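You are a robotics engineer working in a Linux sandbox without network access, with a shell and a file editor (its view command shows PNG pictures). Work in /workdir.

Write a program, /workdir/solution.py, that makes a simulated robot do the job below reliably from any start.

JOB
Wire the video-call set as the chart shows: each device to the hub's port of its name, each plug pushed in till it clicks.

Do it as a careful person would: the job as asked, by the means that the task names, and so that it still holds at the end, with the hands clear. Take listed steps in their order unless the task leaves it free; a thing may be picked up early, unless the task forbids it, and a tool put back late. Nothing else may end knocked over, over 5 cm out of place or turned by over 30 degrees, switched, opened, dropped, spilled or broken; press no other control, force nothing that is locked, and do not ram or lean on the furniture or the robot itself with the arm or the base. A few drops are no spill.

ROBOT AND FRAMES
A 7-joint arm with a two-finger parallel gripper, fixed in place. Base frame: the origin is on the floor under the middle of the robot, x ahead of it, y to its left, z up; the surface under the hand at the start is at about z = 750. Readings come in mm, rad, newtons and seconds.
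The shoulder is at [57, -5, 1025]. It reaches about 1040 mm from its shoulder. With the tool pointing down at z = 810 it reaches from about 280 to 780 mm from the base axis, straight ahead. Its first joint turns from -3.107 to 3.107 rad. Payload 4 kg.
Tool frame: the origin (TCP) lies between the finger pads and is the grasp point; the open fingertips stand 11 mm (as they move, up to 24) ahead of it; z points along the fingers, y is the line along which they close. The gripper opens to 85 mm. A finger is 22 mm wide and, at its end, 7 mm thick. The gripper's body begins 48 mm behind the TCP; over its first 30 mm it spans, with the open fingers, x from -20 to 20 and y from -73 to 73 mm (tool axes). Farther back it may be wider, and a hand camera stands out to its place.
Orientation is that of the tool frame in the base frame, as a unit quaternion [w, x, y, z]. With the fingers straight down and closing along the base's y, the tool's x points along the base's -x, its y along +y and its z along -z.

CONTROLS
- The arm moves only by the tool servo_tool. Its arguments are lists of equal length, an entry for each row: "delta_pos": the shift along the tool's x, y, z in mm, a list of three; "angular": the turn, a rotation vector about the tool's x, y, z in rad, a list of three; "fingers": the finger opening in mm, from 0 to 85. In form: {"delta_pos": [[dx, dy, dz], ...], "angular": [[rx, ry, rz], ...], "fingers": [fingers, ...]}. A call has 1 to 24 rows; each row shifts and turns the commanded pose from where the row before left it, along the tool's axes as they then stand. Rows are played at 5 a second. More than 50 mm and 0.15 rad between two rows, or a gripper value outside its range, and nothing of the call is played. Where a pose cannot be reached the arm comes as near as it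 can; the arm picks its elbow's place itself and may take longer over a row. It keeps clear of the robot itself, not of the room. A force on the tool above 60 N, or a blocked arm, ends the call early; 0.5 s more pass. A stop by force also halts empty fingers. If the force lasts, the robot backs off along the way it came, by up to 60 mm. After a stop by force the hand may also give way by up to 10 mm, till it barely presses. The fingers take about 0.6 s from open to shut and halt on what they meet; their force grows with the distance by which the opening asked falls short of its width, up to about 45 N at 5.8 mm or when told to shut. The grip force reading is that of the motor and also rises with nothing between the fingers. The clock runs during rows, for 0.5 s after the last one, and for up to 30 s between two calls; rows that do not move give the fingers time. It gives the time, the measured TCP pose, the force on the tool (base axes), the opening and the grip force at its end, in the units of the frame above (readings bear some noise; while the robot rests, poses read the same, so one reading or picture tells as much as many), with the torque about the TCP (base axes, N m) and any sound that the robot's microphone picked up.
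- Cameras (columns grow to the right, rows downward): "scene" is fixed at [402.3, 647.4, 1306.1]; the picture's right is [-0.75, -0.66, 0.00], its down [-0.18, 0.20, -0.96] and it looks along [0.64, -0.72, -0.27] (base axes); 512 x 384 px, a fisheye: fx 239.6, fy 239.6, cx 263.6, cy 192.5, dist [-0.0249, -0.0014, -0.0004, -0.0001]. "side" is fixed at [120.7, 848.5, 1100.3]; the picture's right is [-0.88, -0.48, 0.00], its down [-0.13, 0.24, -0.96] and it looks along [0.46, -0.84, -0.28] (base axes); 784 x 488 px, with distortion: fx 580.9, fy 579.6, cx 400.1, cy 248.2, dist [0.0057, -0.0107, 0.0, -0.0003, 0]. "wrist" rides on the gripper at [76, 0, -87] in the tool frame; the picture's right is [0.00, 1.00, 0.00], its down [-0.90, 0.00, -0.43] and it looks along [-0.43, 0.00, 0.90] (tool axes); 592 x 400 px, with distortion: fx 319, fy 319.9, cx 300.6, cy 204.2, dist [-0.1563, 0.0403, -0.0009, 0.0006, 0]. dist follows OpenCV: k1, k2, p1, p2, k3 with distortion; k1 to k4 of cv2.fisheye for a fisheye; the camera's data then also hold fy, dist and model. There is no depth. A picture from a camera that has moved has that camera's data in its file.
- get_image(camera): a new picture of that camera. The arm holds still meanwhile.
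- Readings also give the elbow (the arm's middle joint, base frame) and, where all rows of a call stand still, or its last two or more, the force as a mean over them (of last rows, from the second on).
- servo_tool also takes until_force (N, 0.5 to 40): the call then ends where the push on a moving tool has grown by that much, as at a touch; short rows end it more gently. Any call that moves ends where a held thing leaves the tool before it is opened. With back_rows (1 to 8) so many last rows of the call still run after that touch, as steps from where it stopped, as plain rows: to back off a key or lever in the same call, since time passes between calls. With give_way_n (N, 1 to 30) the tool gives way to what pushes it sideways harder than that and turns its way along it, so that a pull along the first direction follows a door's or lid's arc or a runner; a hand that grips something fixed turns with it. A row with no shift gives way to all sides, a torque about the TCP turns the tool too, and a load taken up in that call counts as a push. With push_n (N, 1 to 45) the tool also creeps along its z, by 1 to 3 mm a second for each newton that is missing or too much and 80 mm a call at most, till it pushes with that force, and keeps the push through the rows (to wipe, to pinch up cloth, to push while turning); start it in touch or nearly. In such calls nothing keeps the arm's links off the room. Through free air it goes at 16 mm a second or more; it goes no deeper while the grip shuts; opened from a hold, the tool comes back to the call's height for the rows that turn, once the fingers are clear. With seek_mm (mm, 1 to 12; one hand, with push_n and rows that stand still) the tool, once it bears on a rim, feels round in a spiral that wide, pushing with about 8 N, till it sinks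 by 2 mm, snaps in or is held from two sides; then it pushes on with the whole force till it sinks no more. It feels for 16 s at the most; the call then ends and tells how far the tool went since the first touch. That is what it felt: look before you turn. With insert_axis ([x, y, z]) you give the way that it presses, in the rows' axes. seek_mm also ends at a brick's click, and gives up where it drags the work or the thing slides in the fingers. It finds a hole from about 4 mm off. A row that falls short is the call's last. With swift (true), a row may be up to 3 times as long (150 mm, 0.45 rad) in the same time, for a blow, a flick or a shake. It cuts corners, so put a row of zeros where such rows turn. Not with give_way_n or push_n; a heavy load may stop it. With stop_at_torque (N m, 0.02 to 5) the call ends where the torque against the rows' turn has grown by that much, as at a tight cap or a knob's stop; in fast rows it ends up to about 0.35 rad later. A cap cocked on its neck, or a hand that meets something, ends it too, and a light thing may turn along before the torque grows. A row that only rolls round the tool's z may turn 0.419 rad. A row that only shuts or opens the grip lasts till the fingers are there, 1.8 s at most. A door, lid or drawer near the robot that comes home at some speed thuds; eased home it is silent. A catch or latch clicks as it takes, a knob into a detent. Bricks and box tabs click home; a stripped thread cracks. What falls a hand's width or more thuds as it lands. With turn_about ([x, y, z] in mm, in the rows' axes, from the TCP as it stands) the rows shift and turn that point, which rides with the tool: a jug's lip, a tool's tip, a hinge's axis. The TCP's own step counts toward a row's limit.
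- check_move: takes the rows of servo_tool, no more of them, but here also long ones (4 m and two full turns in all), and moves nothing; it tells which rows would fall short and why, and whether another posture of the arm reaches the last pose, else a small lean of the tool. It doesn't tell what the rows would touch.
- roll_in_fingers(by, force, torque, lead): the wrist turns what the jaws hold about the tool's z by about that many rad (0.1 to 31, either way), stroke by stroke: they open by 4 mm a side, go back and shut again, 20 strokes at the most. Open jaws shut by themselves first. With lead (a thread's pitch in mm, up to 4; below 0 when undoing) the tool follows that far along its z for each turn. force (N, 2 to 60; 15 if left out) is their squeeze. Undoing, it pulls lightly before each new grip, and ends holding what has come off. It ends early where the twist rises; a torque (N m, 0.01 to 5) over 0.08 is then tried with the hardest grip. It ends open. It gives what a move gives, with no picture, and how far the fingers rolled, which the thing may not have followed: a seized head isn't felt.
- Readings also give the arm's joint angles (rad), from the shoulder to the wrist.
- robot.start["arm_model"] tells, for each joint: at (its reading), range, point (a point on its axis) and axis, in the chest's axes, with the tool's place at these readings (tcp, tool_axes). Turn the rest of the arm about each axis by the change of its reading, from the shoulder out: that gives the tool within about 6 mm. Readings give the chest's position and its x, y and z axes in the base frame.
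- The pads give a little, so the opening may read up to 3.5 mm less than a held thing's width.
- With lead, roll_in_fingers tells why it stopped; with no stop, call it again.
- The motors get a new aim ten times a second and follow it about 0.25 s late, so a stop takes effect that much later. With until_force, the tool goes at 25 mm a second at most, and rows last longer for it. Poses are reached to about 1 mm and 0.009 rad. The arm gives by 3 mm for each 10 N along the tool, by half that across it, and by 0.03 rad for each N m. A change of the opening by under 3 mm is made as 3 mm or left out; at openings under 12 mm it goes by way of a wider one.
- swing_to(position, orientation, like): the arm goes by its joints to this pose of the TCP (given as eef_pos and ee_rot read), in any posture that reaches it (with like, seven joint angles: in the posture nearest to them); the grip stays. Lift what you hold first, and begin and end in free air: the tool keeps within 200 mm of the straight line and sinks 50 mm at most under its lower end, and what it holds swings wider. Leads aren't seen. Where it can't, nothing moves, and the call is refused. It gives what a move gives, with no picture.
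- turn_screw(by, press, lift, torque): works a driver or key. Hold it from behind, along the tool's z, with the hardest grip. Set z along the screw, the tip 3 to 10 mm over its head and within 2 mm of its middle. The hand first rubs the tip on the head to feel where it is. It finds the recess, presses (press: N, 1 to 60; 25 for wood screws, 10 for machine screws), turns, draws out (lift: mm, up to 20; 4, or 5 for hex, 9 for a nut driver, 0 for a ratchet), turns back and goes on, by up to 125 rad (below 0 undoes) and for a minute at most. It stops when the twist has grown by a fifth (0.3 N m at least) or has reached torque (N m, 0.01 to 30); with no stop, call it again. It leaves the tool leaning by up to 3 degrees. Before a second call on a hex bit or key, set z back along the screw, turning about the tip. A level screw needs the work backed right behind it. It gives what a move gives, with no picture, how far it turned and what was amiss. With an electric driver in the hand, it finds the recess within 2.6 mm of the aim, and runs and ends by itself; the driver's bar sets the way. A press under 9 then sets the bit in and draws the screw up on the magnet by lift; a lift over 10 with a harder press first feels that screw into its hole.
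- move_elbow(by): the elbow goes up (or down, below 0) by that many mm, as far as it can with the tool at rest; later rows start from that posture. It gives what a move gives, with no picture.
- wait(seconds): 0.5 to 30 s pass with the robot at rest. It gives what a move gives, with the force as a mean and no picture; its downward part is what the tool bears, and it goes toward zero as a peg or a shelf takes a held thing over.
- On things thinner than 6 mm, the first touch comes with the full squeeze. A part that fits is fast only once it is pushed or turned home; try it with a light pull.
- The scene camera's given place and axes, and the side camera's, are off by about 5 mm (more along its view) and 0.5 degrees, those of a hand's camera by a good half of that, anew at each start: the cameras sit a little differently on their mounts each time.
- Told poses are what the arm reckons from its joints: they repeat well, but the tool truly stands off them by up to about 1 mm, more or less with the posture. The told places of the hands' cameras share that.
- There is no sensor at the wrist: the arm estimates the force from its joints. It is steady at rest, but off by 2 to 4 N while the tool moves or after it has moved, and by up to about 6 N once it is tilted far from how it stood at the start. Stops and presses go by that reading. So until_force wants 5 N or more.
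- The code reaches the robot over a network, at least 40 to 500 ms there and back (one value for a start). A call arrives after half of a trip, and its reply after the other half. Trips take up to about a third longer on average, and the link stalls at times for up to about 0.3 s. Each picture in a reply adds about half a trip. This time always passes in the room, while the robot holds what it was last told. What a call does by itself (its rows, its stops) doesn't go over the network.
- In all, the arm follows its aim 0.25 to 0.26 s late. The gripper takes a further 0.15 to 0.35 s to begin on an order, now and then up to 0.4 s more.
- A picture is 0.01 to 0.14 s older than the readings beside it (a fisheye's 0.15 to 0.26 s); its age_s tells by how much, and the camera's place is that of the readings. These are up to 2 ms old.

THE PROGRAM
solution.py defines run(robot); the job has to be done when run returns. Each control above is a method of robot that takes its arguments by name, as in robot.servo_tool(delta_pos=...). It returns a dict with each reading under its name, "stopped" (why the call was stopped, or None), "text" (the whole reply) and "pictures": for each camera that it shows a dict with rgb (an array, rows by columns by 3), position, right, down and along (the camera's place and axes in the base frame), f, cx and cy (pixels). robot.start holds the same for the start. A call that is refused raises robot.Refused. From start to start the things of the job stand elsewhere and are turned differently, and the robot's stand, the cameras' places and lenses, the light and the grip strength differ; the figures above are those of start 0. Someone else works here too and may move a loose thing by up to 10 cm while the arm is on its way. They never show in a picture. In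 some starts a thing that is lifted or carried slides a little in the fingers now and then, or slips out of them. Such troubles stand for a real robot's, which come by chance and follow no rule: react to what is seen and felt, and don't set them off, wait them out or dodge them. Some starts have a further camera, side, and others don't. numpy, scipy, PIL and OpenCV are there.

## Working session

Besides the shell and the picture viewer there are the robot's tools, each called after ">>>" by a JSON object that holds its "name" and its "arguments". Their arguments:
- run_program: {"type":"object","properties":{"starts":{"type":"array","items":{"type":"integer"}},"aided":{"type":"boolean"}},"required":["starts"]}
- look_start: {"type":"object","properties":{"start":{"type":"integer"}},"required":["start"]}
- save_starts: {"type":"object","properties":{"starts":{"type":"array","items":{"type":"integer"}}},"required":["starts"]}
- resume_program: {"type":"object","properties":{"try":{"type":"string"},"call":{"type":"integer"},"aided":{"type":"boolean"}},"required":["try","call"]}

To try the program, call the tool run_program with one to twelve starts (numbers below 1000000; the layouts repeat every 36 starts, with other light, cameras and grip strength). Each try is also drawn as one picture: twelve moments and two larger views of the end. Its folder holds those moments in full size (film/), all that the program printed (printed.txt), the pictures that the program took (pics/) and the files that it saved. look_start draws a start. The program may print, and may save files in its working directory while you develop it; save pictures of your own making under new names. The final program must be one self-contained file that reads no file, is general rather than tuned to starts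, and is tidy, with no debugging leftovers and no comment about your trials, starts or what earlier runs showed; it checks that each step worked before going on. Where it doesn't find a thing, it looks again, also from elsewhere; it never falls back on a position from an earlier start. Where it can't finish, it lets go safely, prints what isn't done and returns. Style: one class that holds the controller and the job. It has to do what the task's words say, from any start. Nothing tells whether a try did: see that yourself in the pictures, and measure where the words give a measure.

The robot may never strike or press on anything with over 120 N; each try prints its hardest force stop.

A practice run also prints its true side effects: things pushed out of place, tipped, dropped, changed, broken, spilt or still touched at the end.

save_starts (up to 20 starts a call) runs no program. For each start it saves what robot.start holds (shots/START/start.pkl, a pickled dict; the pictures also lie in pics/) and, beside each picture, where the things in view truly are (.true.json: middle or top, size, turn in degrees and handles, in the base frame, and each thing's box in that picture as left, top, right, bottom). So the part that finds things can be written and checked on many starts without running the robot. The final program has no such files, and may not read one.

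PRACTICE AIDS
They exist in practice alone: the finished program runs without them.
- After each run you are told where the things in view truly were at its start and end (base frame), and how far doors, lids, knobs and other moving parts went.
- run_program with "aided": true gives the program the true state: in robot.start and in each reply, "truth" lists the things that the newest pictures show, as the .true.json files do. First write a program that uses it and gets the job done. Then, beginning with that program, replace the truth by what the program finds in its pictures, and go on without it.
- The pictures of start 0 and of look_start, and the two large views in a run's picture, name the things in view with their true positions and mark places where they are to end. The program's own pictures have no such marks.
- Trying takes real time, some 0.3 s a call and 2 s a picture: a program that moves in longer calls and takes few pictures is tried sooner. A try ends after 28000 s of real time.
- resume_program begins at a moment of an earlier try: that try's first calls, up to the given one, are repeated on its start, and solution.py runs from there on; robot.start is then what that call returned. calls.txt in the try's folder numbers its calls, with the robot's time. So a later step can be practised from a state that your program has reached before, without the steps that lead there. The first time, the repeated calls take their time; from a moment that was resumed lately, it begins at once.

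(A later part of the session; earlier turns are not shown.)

>>> {"name": "run_program", "arguments": {"starts": [72011,72012,72014,72015,72016,72017,72018,72019,72020,72021,72022,72023]}}

```text
start 72011: the program ran to its end; ended at 866 s after 425 calls; force stops 0; side effects: none; picture: runs/056_start72011/film.png
truly, at the start (base frame, mm): red lead middle [420.0, 146.0, 754.0]; red plug middle [513.0, 174.0, 756.0], turned -91.0 degrees; red plug middle [528.0, 108.0, 756.0], turned -98.0 degrees; blue lead middle [454.0, 257.0, 753.0]; blue plug middle [559.0, 274.0, 756.0], turned -93.0 degrees; blue plug middle [545.0, 221.0, 756.0], turned -95.0 degrees; yellow lead middle [459.0, 518.0, 752.0]; yellow plug middle [534.0, 586.0, 755.0], turned -64.0 degrees; yellow plug middle [559.0, 535.0, 755.0], turned -64.0 degrees; green lead middle [371.0, -113.0, 752.0]; green plug middle [472.0, -107.0, 755.0], turned -103.0 degrees; green plug middle [460.0, -162.0, 755.0], turned -103.0 degrees; blue lead middle [384.0, 49.0, 752.0]; blue plug middle [488.0, 51.0, 756.0], turned -105.0 degrees; blue plug middle [473.0, -3.0, 756.0], turned -105.0 degrees; white lead middle [427.0, 382.0, 753.0]
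truly, at the end (base frame, mm): red lead middle [514.0, 429.0, 771.0]; red plug middle [599.0, 545.0, 786.0], turned -90.0 degrees; red plug middle [598.0, 310.0, 786.0], turned -91.0 degrees; blue lead middle [510.0, 365.0, 766.0]; blue plug middle [599.0, 465.0, 786.0], turned -90.0 degrees; blue plug middle [599.0, 266.0, 786.0], turned -90.0 degrees; yellow lead middle [504.0, 304.0, 766.0]; yellow plug middle [596.0, 385.0, 786.0], turned -89.0 degrees; yellow plug middle [596.0, 222.0, 786.0], turned -91.0 degrees; green lead middle [504.0, 96.0, 767.0]; green plug middle [596.0, 177.0, 786.0], turned -88.0 degrees; green plug middle [596.0, 15.0, 786.0], turned -92.0 degrees; blue lead middle [509.0, 34.0, 766.0]; blue plug middle [598.0, 133.0, 786.0], turned -89.0 degrees; blue plug middle [598.0, -65.0, 786.0], turned -91.0 degrees; white lead middle [515.0, -28.0, 772.0]
All six leads are wired.

start 72012: the program ran to its end; ended at 876 s after 478 calls; force stops 0; side effects: none; picture: runs/056_start72012/film.png
truly, at the start (base frame, mm): red lead middle [374.0, -15.0, 753.0]; red plug middle [478.0, -16.0, 756.0], turned -106.0 degrees; red plug middle [462.0, -70.0, 756.0], turned -106.0 degrees; blue lead middle [390.0, 139.0, 754.0]; blue plug middle [490.0, 116.0, 756.0], turned -118.0 degrees; blue plug middle [464.0, 67.0, 756.0], turned -118.0 degrees; yellow lead middle [317.0, 309.0, 752.0]; yellow plug middle [407.0, 357.0, 755.0], turned -78.0 degrees; yellow plug middle [418.0, 302.0, 755.0], turned -78.0 degrees; green lead middle [416.0, -340.0, 752.0]; green plug middle [506.0, -289.0, 755.0], turned -71.0 degrees; green plug middle [516.0, -343.0, 755.0], turned -78.0 degrees; blue lead middle [323.0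, -260.0, 752.0]; blue plug middle [411.0, -176.0, 756.0], turned -53.0 degrees; blue plug middle [421.0, -271.0, 756.0], turned -75.0 degrees; white lead middle [399.0, 228.0, 753.0]
truly, at the end (base frame, mm): red lead middle [464.0, 228.0, 772.0]; red plug middle [549.0, 345.0, 786.0], turned -90.0 degrees; red plug middle [548.0, 110.0, 786.0], turned -91.0 degrees; blue lead middle [459.0, 166.0, 766.0]; blue plug middle [548.0, 265.0, 786.0], turned -89.0 degrees; blue plug middle [548.0, 66.0, 786.0], turned -91.0 degrees; yellow lead middle [454.0, 103.0, 768.0]; yellow plug middle [546.0, 184.0, 786.0], turned -89.0 degrees; yellow plug middle [546.0, 22.0, 787.0], turned -91.0 degrees; green lead middle [454.0, -104.0, 767.0]; green plug middle [546.0, -23.0, 786.0], turned -88.0 degrees; green plug middle [546.0, -185.0, 786.0], turned -91.0 degrees; blue lead middle [459.0, -166.0, 766.0]; blue plug middle [548.0, -66.0, 786.0], turned -90.0 degrees; blue plug middle [548.0, -265.0, 786.0], turned -90.0 degrees; white lead middle [464.0, -228.0, 772.0]
All six leads are wired.

start 72014: the program ran to its end; ended at 826 s after 449 calls; force stops 0; side effects: none; picture: runs/056_start72014/film.png
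truly, at the start (base frame, mm): red lead middle [502.0, -133.0, 753.0]; red plug middle [599.0, -94.0, 756.0], turned -84.0 degrees; red plug middle [605.0, -150.0, 756.0], turned -84.0 degrees; blue lead middle [484.0, 14.0, 753.0]; blue plug middle [563.0, 80.0, 756.0], turned -66.0 degrees; blue plug middle [586.0, 29.0, 756.0], turned -66.0 degrees; yellow lead middle [478.0, 300.0, 752.0]; yellow plug middle [569.0, 344.0, 755.0], turned -80.0 degrees; yellow plug middle [579.0, 289.0, 755.0], turned -80.0 degrees; green lead middle [520.0, -259.0, 754.0]; green plug middle [616.0, -292.0, 755.0], turned -125.0 degrees; green plug middle [584.0, -338.0, 755.0], turned -125.0 degrees; blue lead middle [480.0, -173.0, 755.0]; blue plug middle [575.0, -209.0, 757.0], turned -127.0 degrees; blue plug middle [545.0, -255.0, 756.0], turned -127.0 degrees; white lead middle [433.0, 198.0, 752.0]
truly, at the end (base frame, mm): red lead middle [565.0, 228.0, 772.0]; red plug middle [649.0, 345.0, 786.0], turned -90.0 degrees; red plug middle [649.0, 110.0, 786.0], turned -91.0 degrees; blue lead middle [558.0, 165.0, 765.0]; blue plug middle [648.0, 264.0, 786.0], turned -88.0 degrees; blue plug middle [648.0, 66.0, 786.0], turned -92.0 degrees; yellow lead middle [554.0, 104.0, 767.0]; yellow plug middle [647.0, 185.0, 786.0], turned -90.0 degrees; yellow plug middle [646.0, 22.0, 786.0], turned -91.0 degrees; green lead middle [554.0, -103.0, 769.0]; green plug middle [646.0, -22.0, 786.0], turned -89.0 degrees; green plug middle [646.0, -185.0, 786.0], turned -91.0 degrees; blue lead middle [559.0, -166.0, 766.0]; blue plug middle [648.0, -67.0, 786.0], turned -89.0 degrees; blue plug middle [648.0, -265.0, 786.0], turned -91.0 degrees; white lead middle [565.0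, -228.0, 770.0]
Looking again, since there is no good way to go on from this view.
All six leads are wired.

start 72015: the program ran to its end; ended at 835 s after 416 calls; force stops 0; side effects: none; picture: runs/056_start72015/film.png
truly, at the start (base frame, mm): red lead middle [393.0, -50.0, 752.0]; red plug middle [488.0, -7.0, 756.0], turned -81.0 degrees; red plug middle [496.0, -62.0, 756.0], turned -81.0 degrees; blue lead middle [460.0, 104.0, 753.0]; blue plug middle [560.0, 130.0, 756.0], turned -91.0 degrees; blue plug middle [559.0, 74.0, 756.0], turned -91.0 degrees; yellow lead middle [428.0, 402.0, 752.0]; yellow plug middle [529.0, 398.0, 755.0], turned -109.0 degrees; yellow plug middle [511.0, 345.0, 755.0], turned -109.0 degrees; green lead middle [345.0, -290.0, 750.0]; green plug middle [446.0, -303.0, 755.0], turned -110.0 degrees; green plug middle [424.0, -353.0, 755.0], turned -114.0 degrees; blue lead middle [436.0, -228.0, 753.0]; blue plug middle [536.0, -204.0, 756.0], turned -92.0 degrees; blue plug middle [535.0, -260.0, 756.0], turned -92.0 degrees; white lead middle [345.0, 165.0, 749.0]
truly, at the end (base frame, mm): red lead middle [515.0, 228.0, 772.0]; red plug middle [599.0, 345.0, 786.0], turned -90.0 degrees; red plug middle [599.0, 110.0, 786.0], turned -91.0 degrees; blue lead middle [509.0, 165.0, 766.0]; blue plug middle [598.0, 265.0, 786.0], turned -90.0 degrees; blue plug middle [598.0, 66.0, 786.0], turned -90.0 degrees; yellow lead middle [504.0, 103.0, 767.0]; yellow plug middle [596.0, 185.0, 786.0], turned -88.0 degrees; yellow plug middle [596.0, 23.0, 786.0], turned -91.0 degrees; green lead middle [503.0, -103.0, 769.0]; green plug middle [596.0, -22.0, 786.0], turned -89.0 degrees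; green plug middle [595.0, -185.0, 786.0], turned -91.0 degrees; blue lead middle [509.0, -166.0, 766.0]; blue plug middle [598.0, -66.0, 786.0], turned -89.0 degrees; blue plug middle [598.0, -265.0, 786.0], turned -91.0 degrees; white lead middle [515.0, -228.0, 771.0]
All six leads are wired.

start 72016: the program ran to its end; ended at 864 s after 412 calls; force stops 0; side effects: none; picture: runs/056_start72016/film.png
truly, at the start (base frame, mm): red lead middle [434.0, -2.0, 753.0]; red plug middle [536.0, 18.0, 756.0], turned -95.0 degrees; red plug middle [531.0, -38.0, 756.0], turned -95.0 degrees; blue lead middle [456.0, 141.0, 753.0]; blue plug middle [552.0, 179.0, 756.0], turned -84.0 degrees; blue plug middle [558.0, 123.0, 756.0], turned -84.0 degrees; yellow lead middle [451.0, 417.0, 752.0]; yellow plug middle [540.0, 465.0, 755.0], turned -77.0 degrees; yellow plug middle [553.0, 411.0, 755.0], turned -77.0 degrees; green lead middle [468.0, -334.0, 752.0]; green plug middle [567.0, -312.0, 755.0], turned -93.0 degrees; green plug middle [563.0, -367.0, 755.0], turned -93.0 degrees; blue lead middle [444.0, -151.0, 753.0]; blue plug middle [530.0, -94.0, 756.0], turned -72.0 degrees; blue plug middle [547.0, -147.0, 756.0], turned -72.0 degrees; white lead middle [455.0, 258.0, 753.0]
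truly, at the end (base frame, mm): red lead middle [514.0, 278.0, 772.0]; red plug middle [598.0, 395.0, 786.0], turned -90.0 degrees; red plug middle [598.0, 160.0, 786.0], turned -91.0 degrees; blue lead middle [508.0, 216.0, 766.0]; blue plug middle [598.0, 314.0, 786.0], turned -88.0 degrees; blue plug middle [598.0, 117.0, 786.0], turned -92.0 degrees; yellow lead middle [504.0, 153.0, 767.0]; yellow plug middle [596.0, 235.0, 786.0], turned -90.0 degrees; yellow plug middle [596.0, 72.0, 786.0], turned -91.0 degrees; green lead middle [504.0, -54.0, 768.0]; green plug middle [596.0, 28.0, 786.0], turned -89.0 degrees; green plug middle [596.0, -135.0, 787.0], turned -90.0 degrees; blue lead middle [509.0, -116.0, 766.0]; blue plug middle [598.0, -16.0, 786.0], turned -89.0 degrees; blue plug middle [598.0, -214.0, 786.0], turned -92.0 degrees; white lead middle [515.0, -178.0, 770.0]
All six leads are wired.

start 72017: the program ran to its end; ended at 968 s after 473 calls; force stops 0; side effects: none; picture: runs/056_start72017/film.png
truly, at the start (base frame, mm): red lead middle [360.0, 1.0, 752.0]; red plug middle [442.0, 65.0, 756.0], turned -68.0 degrees; red plug middle [463.0, 13.0, 756.0], turned -68.0 degrees; blue lead middle [388.0, 182.0, 753.0]; blue plug middle [491.0, 171.0, 756.0], turned -112.0 degrees; blue plug middle [470.0, 119.0, 756.0], turned -112.0 degrees; yellow lead middle [307.0, 436.0, 751.0]; yellow plug middle [396.0, 484.0, 755.0], turned -77.0 degrees; yellow plug middle [408.0, 430.0, 755.0], turned -77.0 degrees; green lead middle [411.0, -282.0, 752.0]; green plug middle [509.0, -256.0, 755.0], turned -92.0 degrees; green plug middle [507.0, -312.0, 755.0], turned -92.0 degrees; blue lead middle [318.0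, -57.0, 754.0]; blue plug middle [421.0, -52.0, 757.0], turned -101.0 degrees; blue plug middle [409.0, -107.0, 756.0], turned -103.0 degrees; white lead middle [384.0, 340.0, 753.0]
truly, at the end (base frame, mm): red lead middle [464.0, 327.0, 773.0]; red plug middle [549.0, 445.0, 786.0], turned -90.0 degrees; red plug middle [549.0, 210.0, 786.0], turned -91.0 degrees; blue lead middle [459.0, 265.0, 766.0]; blue plug middle [548.0, 365.0, 786.0], turned -89.0 degrees; blue plug middle [548.0, 166.0, 786.0], turned -91.0 degrees; yellow lead middle [454.0, 203.0, 767.0]; yellow plug middle [546.0, 284.0, 786.0], turned -88.0 degrees; yellow plug middle [546.0, 122.0, 786.0], turned -91.0 degrees; green lead middle [454.0, -4.0, 767.0]; green plug middle [546.0, 77.0, 786.0], turned -89.0 degrees; green plug middle [546.0, -85.0, 786.0], turned -91.0 degrees; blue lead middle [459.0, -67.0, 765.0]; blue plug middle [548.0, 33.0, 786.0], turned -88.0 degrees; blue plug middle [548.0, -165.0, 786.0], turned -91.0 degrees; white lead middle [466.0, -127.0, 769.0]
All six leads are wired.

start 72018: the program ran to its end; ended at 822 s after 430 calls; force stops 0; side effects: none; picture: runs/056_start72018/film.png
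truly, at the start (base frame, mm): red lead middle [350.0, -66.0, 752.0]; red plug middle [438.0, -11.0, 756.0], turned -74.0 degrees; red plug middle [453.0, -65.0, 756.0], turned -74.0 degrees; blue lead middle [367.0, 78.0, 753.0]; blue plug middle [466.0, 108.0, 756.0], turned -89.0 degrees; blue plug middle [467.0, 52.0, 756.0], turned -89.0 degrees; yellow lead middle [305.0, 345.0, 751.0]; yellow plug middle [401.0, 378.0, 755.0], turned -87.0 degrees; yellow plug middle [404.0, 322.0, 755.0], turned -87.0 degrees; green lead middle [321.0, -313.0, 752.0]; green plug middle [420.0, -292.0, 755.0], turned -94.0 degrees; green plug middle [416.0, -348.0, 755.0], turned -94.0 degrees; blue lead middle [370.0, -191.0, 753.0]; blue plug middle [473.0, -183.0, 756.0], turned -101.0 degrees; blue plug middle [462.0, -238.0, 756.0], turned -101.0 degrees; white lead middle [345.0, 200.0, 752.0]
truly, at the end (base frame, mm): red lead middle [464.0, 228.0, 772.0]; red plug middle [549.0, 345.0, 786.0], turned -90.0 degrees; red plug middle [548.0, 110.0, 786.0], turned -91.0 degrees; blue lead middle [459.0, 165.0, 766.0]; blue plug middle [549.0, 264.0, 786.0], turned -89.0 degrees; blue plug middle [548.0, 66.0, 786.0], turned -91.0 degrees; yellow lead middle [454.0, 104.0, 767.0]; yellow plug middle [546.0, 184.0, 786.0], turned -90.0 degrees; yellow plug middle [545.0, 22.0, 786.0], turned -92.0 degrees; green lead middle [454.0, -103.0, 767.0]; green plug middle [546.0, -23.0, 786.0], turned -89.0 degrees; green plug middle [546.0, -185.0, 786.0], turned -91.0 degrees; blue lead middle [459.0, -165.0, 766.0]; blue plug middle [548.0, -67.0, 786.0], turned -90.0 degrees; blue plug middle [548.0, -265.0, 786.0], turned -92.0 degrees; white lead middle [464.0, -229.0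, 771.0]
All six leads are wired.

start 72019: the program ran to its end; ended at 951 s after 501 calls; force stops 0; side effects: none; picture: runs/056_start72019/film.png
truly, at the start (base frame, mm): red lead middle [355.0, 49.0, 752.0]; red plug middle [451.0, 88.0, 756.0], turned -84.0 degrees; red plug middle [457.0, 33.0, 756.0], turned -84.0 degrees; blue lead middle [363.0, 218.0, 753.0]; blue plug middle [466.0, 209.0, 757.0], turned -111.0 degrees; blue plug middle [446.0, 156.0, 756.0], turned -111.0 degrees; yellow lead middle [379.0, 485.0, 752.0]; yellow plug middle [478.0, 505.0, 755.0], turned -95.0 degrees; yellow plug middle [473.0, 449.0, 755.0], turned -95.0 degrees; green lead middle [366.0, -235.0, 754.0]; green plug middle [464.0, -259.0, 755.0], turned -120.0 degrees; green plug middle [436.0, -307.0, 755.0], turned -120.0 degrees; blue lead middle [331.0, -153.0, 752.0]; blue plug middle [412.0, -89.0, 756.0], turned -67.0 degrees; blue plug middle [434.0, -141.0, 756.0], turned -67.0 degrees; white lead middle [401.0, 280.0, 754.0]
truly, at the end (base frame, mm): red lead middle [465.0, 328.0, 771.0]; red plug middle [549.0, 445.0, 786.0], turned -89.0 degrees; red plug middle [549.0, 210.0, 786.0], turned -91.0 degrees; blue lead middle [459.0, 265.0, 765.0]; blue plug middle [548.0, 364.0, 786.0], turned -88.0 degrees; blue plug middle [549.0, 166.0, 786.0], turned -90.0 degrees; yellow lead middle [454.0, 203.0, 767.0]; yellow plug middle [546.0, 284.0, 785.0], turned -88.0 degrees; yellow plug middle [546.0, 122.0, 786.0], turned -92.0 degrees; green lead middle [454.0, -3.0, 767.0]; green plug middle [546.0, 77.0, 786.0], turned -89.0 degrees; green plug middle [546.0, -85.0, 786.0], turned -91.0 degrees; blue lead middle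 [458.0, -66.0, 769.0]; blue plug middle [548.0, 34.0, 786.0], turned -90.0 degrees; blue plug middle [548.0, -165.0, 786.0], turned -91.0 degrees; white lead middle [465.0, -128.0, 774.0]
Looking again, since there is no good way to go on from this view.
All six leads are wired.

start 72020: the program ran to its end; ended at 765 s after 415 calls; force stops 0; side effects: none; picture: runs/056_start72020/film.png
truly, at the start (base frame, mm): red lead middle [534.0, 61.0, 753.0]; red plug middle [633.0, 28.0, 756.0], turned -124.0 degrees; red plug middle [600.0, -18.0, 756.0], turned -123.0 degrees; blue lead middle [533.0, 112.0, 755.0]; blue plug middle [624.0, 143.0, 756.0], turned -87.0 degrees; blue plug middle [639.0, 103.0, 757.0], turned -81.0 degrees; yellow lead middle [525.0, 333.0, 754.0]; yellow plug middle [589.0, 413.0, 755.0], turned -55.0 degrees; yellow plug middle [619.0, 366.0, 755.0], turned -54.0 degrees; green lead middle [541.0, -263.0, 752.0]; green plug middle [638.0, -234.0, 755.0], turned -89.0 degrees; green plug middle [639.0, -290.0, 755.0], turned -89.0 degrees; blue lead middle [519.0, -80.0, 753.0]; blue plug middle [621.0, -89.0, 756.0], turned -110.0 degrees; blue plug middle [602.0, -141.0, 756.0], turned -110.0 degrees; white lead middle [546.0, 264.0, 753.0]
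truly, at the end (base frame, mm): red lead middle [614.0, 278.0, 773.0]; red plug middle [699.0, 395.0, 786.0], turned -90.0 degrees; red plug middle [699.0, 160.0, 786.0], turned -91.0 degrees; blue lead middle [608.0, 216.0, 768.0]; blue plug middle [698.0, 314.0, 786.0], turned -88.0 degrees; blue plug middle [698.0, 116.0, 786.0], turned -91.0 degrees; yellow lead middle [604.0, 153.0, 770.0]; yellow plug middle [696.0, 72.0, 786.0], turned 90.0 degrees; yellow plug middle [696.0, 235.0, 786.0], turned 91.0 degrees; green lead middle [604.0, -53.0, 768.0]; green plug middle [696.0, 28.0, 786.0], turned -89.0 degrees; green plug middle [696.0, -135.0, 786.0], turned -92.0 degrees; blue lead middle [609.0, -115.0, 766.0]; blue plug middle [698.0, -16.0, 786.0], turned -89.0 degrees; blue plug middle [698.0, -214.0, 786.0], turned -92.0 degrees; white lead middle [615.0, -178.0, 771.0]
All six leads are wired.

start 72021: the program ran to its end; ended at 744 s after 432 calls; force stops 0; side effects: none; picture: runs/056_start72021/film.png
truly, at the start (base frame, mm): red lead middle [429.0, 80.0, 753.0]; red plug middle [533.0, 73.0, 756.0], turned -109.0 degrees; red plug middle [514.0, 20.0, 756.0], turned -109.0 degrees; blue lead middle [442.0, 225.0, 753.0]; blue plug middle [545.0, 222.0, 756.0], turned -107.0 degrees; blue plug middle [528.0, 169.0, 756.0], turned -107.0 degrees; yellow lead middle [462.0, 499.0, 752.0]; yellow plug middle [559.0, 528.0, 755.0], turned -90.0 degrees; yellow plug middle [560.0, 472.0, 755.0], turned -90.0 degrees; green lead middle [356.0, -264.0, 750.0]; green plug middle [434.0, -200.0, 755.0], turned -67.0 degrees; green plug middle [456.0, -251.0, 755.0], turned -67.0 degrees; blue lead middle [383.0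, -93.0, 752.0]; blue plug middle [475.0, -47.0, 756.0], turned -79.0 degrees; blue plug middle [485.0, -102.0, 756.0], turned -79.0 degrees; white lead middle [435.0, 344.0, 753.0]
truly, at the end (base frame, mm): red lead middle [514.0, 329.0, 772.0]; red plug middle [599.0, 445.0, 786.0], turned -90.0 degrees; red plug middle [598.0, 210.0, 786.0], turned -92.0 degrees; blue lead middle [509.0, 265.0, 766.0]; blue plug middle [599.0, 365.0, 786.0], turned -90.0 degrees; blue plug middle [598.0, 166.0, 786.0], turned -91.0 degrees; yellow lead middle [504.0, 202.0, 768.0]; yellow plug middle [596.0, 284.0, 786.0], turned -88.0 degrees; yellow plug middle [596.0, 122.0, 786.0], turned -91.0 degrees; green lead middle [504.0, -3.0, 767.0]; green plug middle [596.0, 78.0, 786.0], turned -89.0 degrees; green plug middle [595.0, -85.0, 786.0], turned -91.0 degrees; blue lead middle [509.0, -66.0, 766.0]; blue plug middle [598.0, 34.0, 786.0], turned -90.0 degrees; blue plug middle [598.0, -165.0, 786.0], turned -91.0 degrees; white lead middle [514.0, -127.0, 773.0]
All six leads are wired.

start 72022: the program ran to its end; ended at 805 s after 438 calls; force stops 0; side effects: none; picture: runs/056_start72022/film.png
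truly, at the start (base frame, mm): red lead middle [465.0, 29.0, 753.0]; red plug middle [527.0, 113.0, 756.0], turned -52.0 degrees; red plug middle [561.0, 69.0, 756.0], turned -52.0 degrees; blue lead middle [451.0, 266.0, 753.0]; blue plug middle [540.0, 319.0, 756.0], turned -75.0 degrees; blue plug middle [554.0, 265.0, 756.0], turned -75.0 degrees; yellow lead middle [458.0, 606.0, 752.0]; yellow plug middle [559.0, 600.0, 755.0], turned -109.0 degrees; yellow plug middle [540.0, 547.0, 755.0], turned -109.0 degrees; green lead middle [376.0, -105.0, 752.0]; green plug middle [475.0, -129.0, 755.0], turned -120.0 degrees; green plug middle [447.0, -177.0, 755.0], turned -120.0 degrees; blue lead middle [434.0, -78.0, 755.0]; blue plug middle [519.0, -13.0, 756.0], turned -68.0 degrees; blue plug middle [539.0, -65.0, 756.0], turned -68.0 degrees; white lead middle [435.0, 415.0, 753.0]
truly, at the end (base frame, mm): red lead middle [515.0, 428.0, 772.0]; red plug middle [599.0, 545.0, 786.0], turned -90.0 degrees; red plug middle [599.0, 310.0, 786.0], turned -91.0 degrees; blue lead middle [509.0, 364.0, 766.0]; blue plug middle [598.0, 464.0, 786.0], turned -88.0 degrees; blue plug middle [598.0, 266.0, 786.0], turned -91.0 degrees; yellow lead middle [504.0, 303.0, 767.0]; yellow plug middle [596.0, 384.0, 786.0], turned -88.0 degrees; yellow plug middle [596.0, 222.0, 786.0], turned -92.0 degrees; green lead middle [504.0, 97.0, 768.0]; green plug middle [596.0, 177.0, 786.0], turned -88.0 degrees; green plug middle [596.0, 16.0, 786.0], turned -92.0 degrees; blue lead middle [507.0, 37.0, 768.0]; blue plug middle [598.0, 134.0, 786.0], turned -89.0 degrees; blue plug middle [598.0, -65.0, 786.0], turned -91.0 degrees; white lead middle [513.0, -27.0,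 774.0]
All six leads are wired.

start 72023: the program ran to its end; ended at 827 s after 448 calls; force stops 0; side effects: none; picture: runs/056_start72023/film.png
truly, at the start (base frame, mm): red lead middle [493.0, 189.0, 754.0]; red plug middle [592.0, 164.0, 756.0], turned -120.0 degrees; red plug middle [568.0, 115.0, 756.0], turned -120.0 degrees; blue lead middle [498.0, 282.0, 753.0]; blue plug middle [604.0, 297.0, 756.0], turned -94.0 degrees; blue plug middle [590.0, 245.0, 757.0], turned -95.0 degrees; yellow lead middle [429.0, 572.0, 752.0]; yellow plug middle [526.0, 541.0, 755.0], turned -124.0 degrees; yellow plug middle [495.0, 495.0, 755.0], turned -124.0 degrees; green lead middle [413.0, -148.0, 751.0]; green plug middle [501.0, -97.0, 755.0], turned -76.0 degrees; green plug middle [515.0, -151.0, 755.0], turned -76.0 degrees; blue lead middle [443.0, -11.0, 752.0]; blue plug middle [526.0, 50.0, 756.0], turned -70.0 degrees; blue plug middle [545.0, -2.0, 756.0], turned -70.0 degrees; white lead middle [457.0, 445.0, 753.0]
truly, at the end (base frame, mm): red lead middle [566.0, 428.0, 773.0]; red plug middle [648.0, 310.0, 786.0], turned 89.0 degrees; red plug middle [649.0, 545.0, 786.0], turned 89.0 degrees; blue lead middle [559.0, 365.0, 766.0]; blue plug middle [648.0, 464.0, 786.0], turned -88.0 degrees; blue plug middle [648.0, 267.0, 786.0], turned -92.0 degrees; yellow lead middle [554.0, 304.0, 769.0]; yellow plug middle [647.0, 385.0, 787.0], turned -90.0 degrees; yellow plug middle [646.0, 222.0, 786.0], turned -91.0 degrees; green lead middle [553.0, 95.0, 768.0]; green plug middle [645.0, 176.0, 787.0], turned -86.0 degrees; green plug middle [646.0, 15.0, 786.0], turned -92.0 degrees; blue lead middle [559.0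, 35.0, 766.0]; blue plug middle [648.0, 134.0, 786.0], turned -90.0 degrees; blue plug middle [648.0, -65.0, 786.0], turned -92.0 degrees; white lead middle [564.0, -30.0, 772.0]
All six leads are wired.
```

View /workdir/runs/056_start72020/film.png

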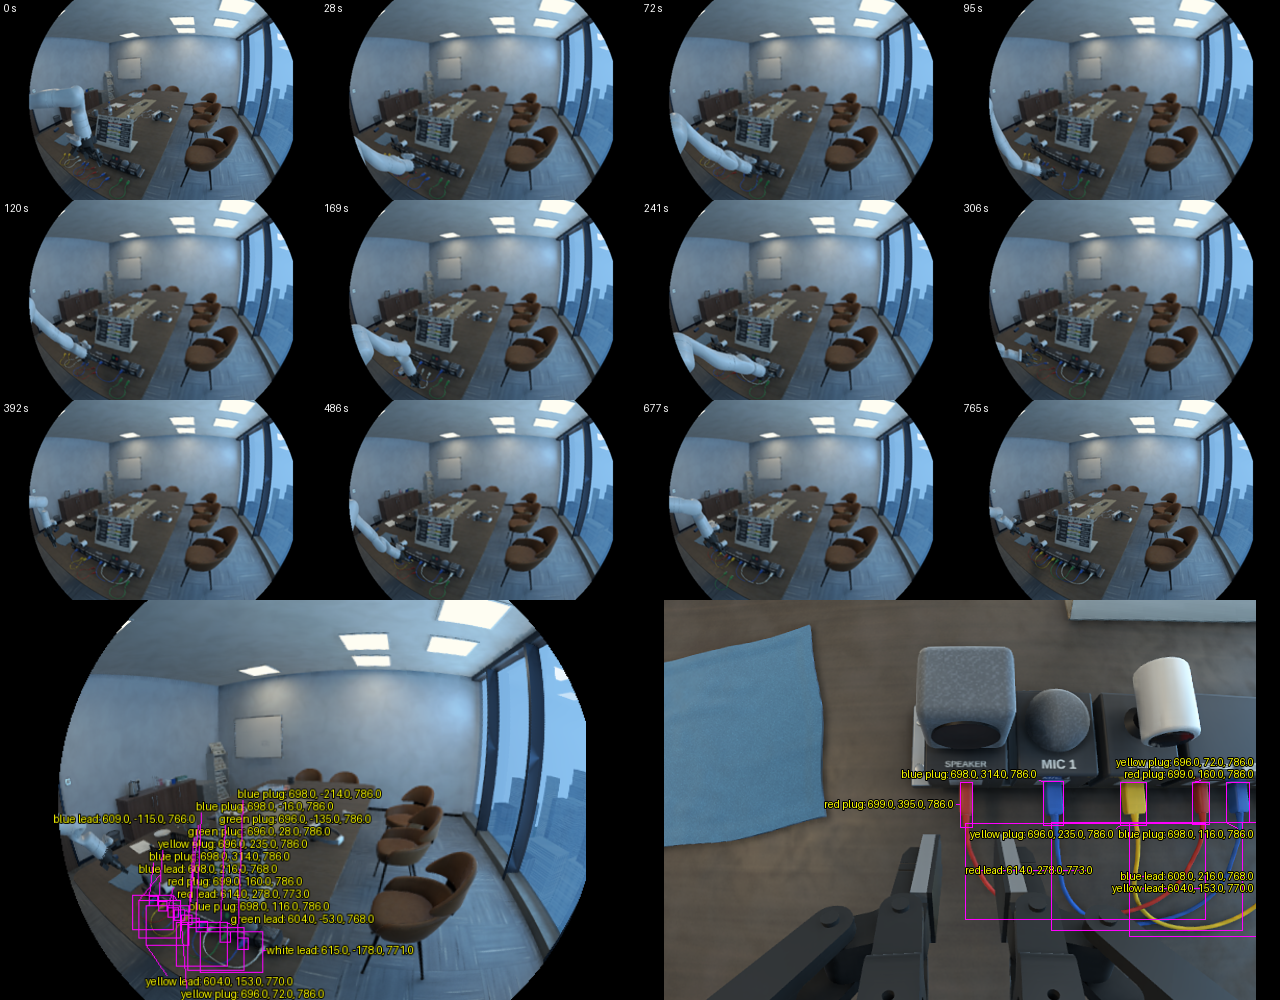

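```bash
cd /workdir && ls runs/056_start72020 | head; head -5 runs/056_start72020/calls.txt | cut -c1-300; for d in runs/056_*; do echo $d $(grep -ciE "snap|click" $d/calls.txt) $(grep -ciE "thud" $d/calls.txt); done
```

```text
calls.txt
film
film.png
pics
printed.txt
solution.py
1 9.1 s swing_to
2 12.6 s servo_tool
3 12.8 s get_image
4 14.9 s servo_tool
5 15.1 s get_image
runs/056_start72011 0 0
runs/056_start72012 0 0
runs/056_start72014 0 0
runs/056_start72015 0 0
runs/056_start72016 0 0
runs/056_start72017 0 0
runs/056_start72018 0 0
runs/056_start72019 0 0
runs/056_start72020 0 0
runs/056_start72021 0 0
runs/056_start72022 0 0
runs/056_start72023 0 0
```

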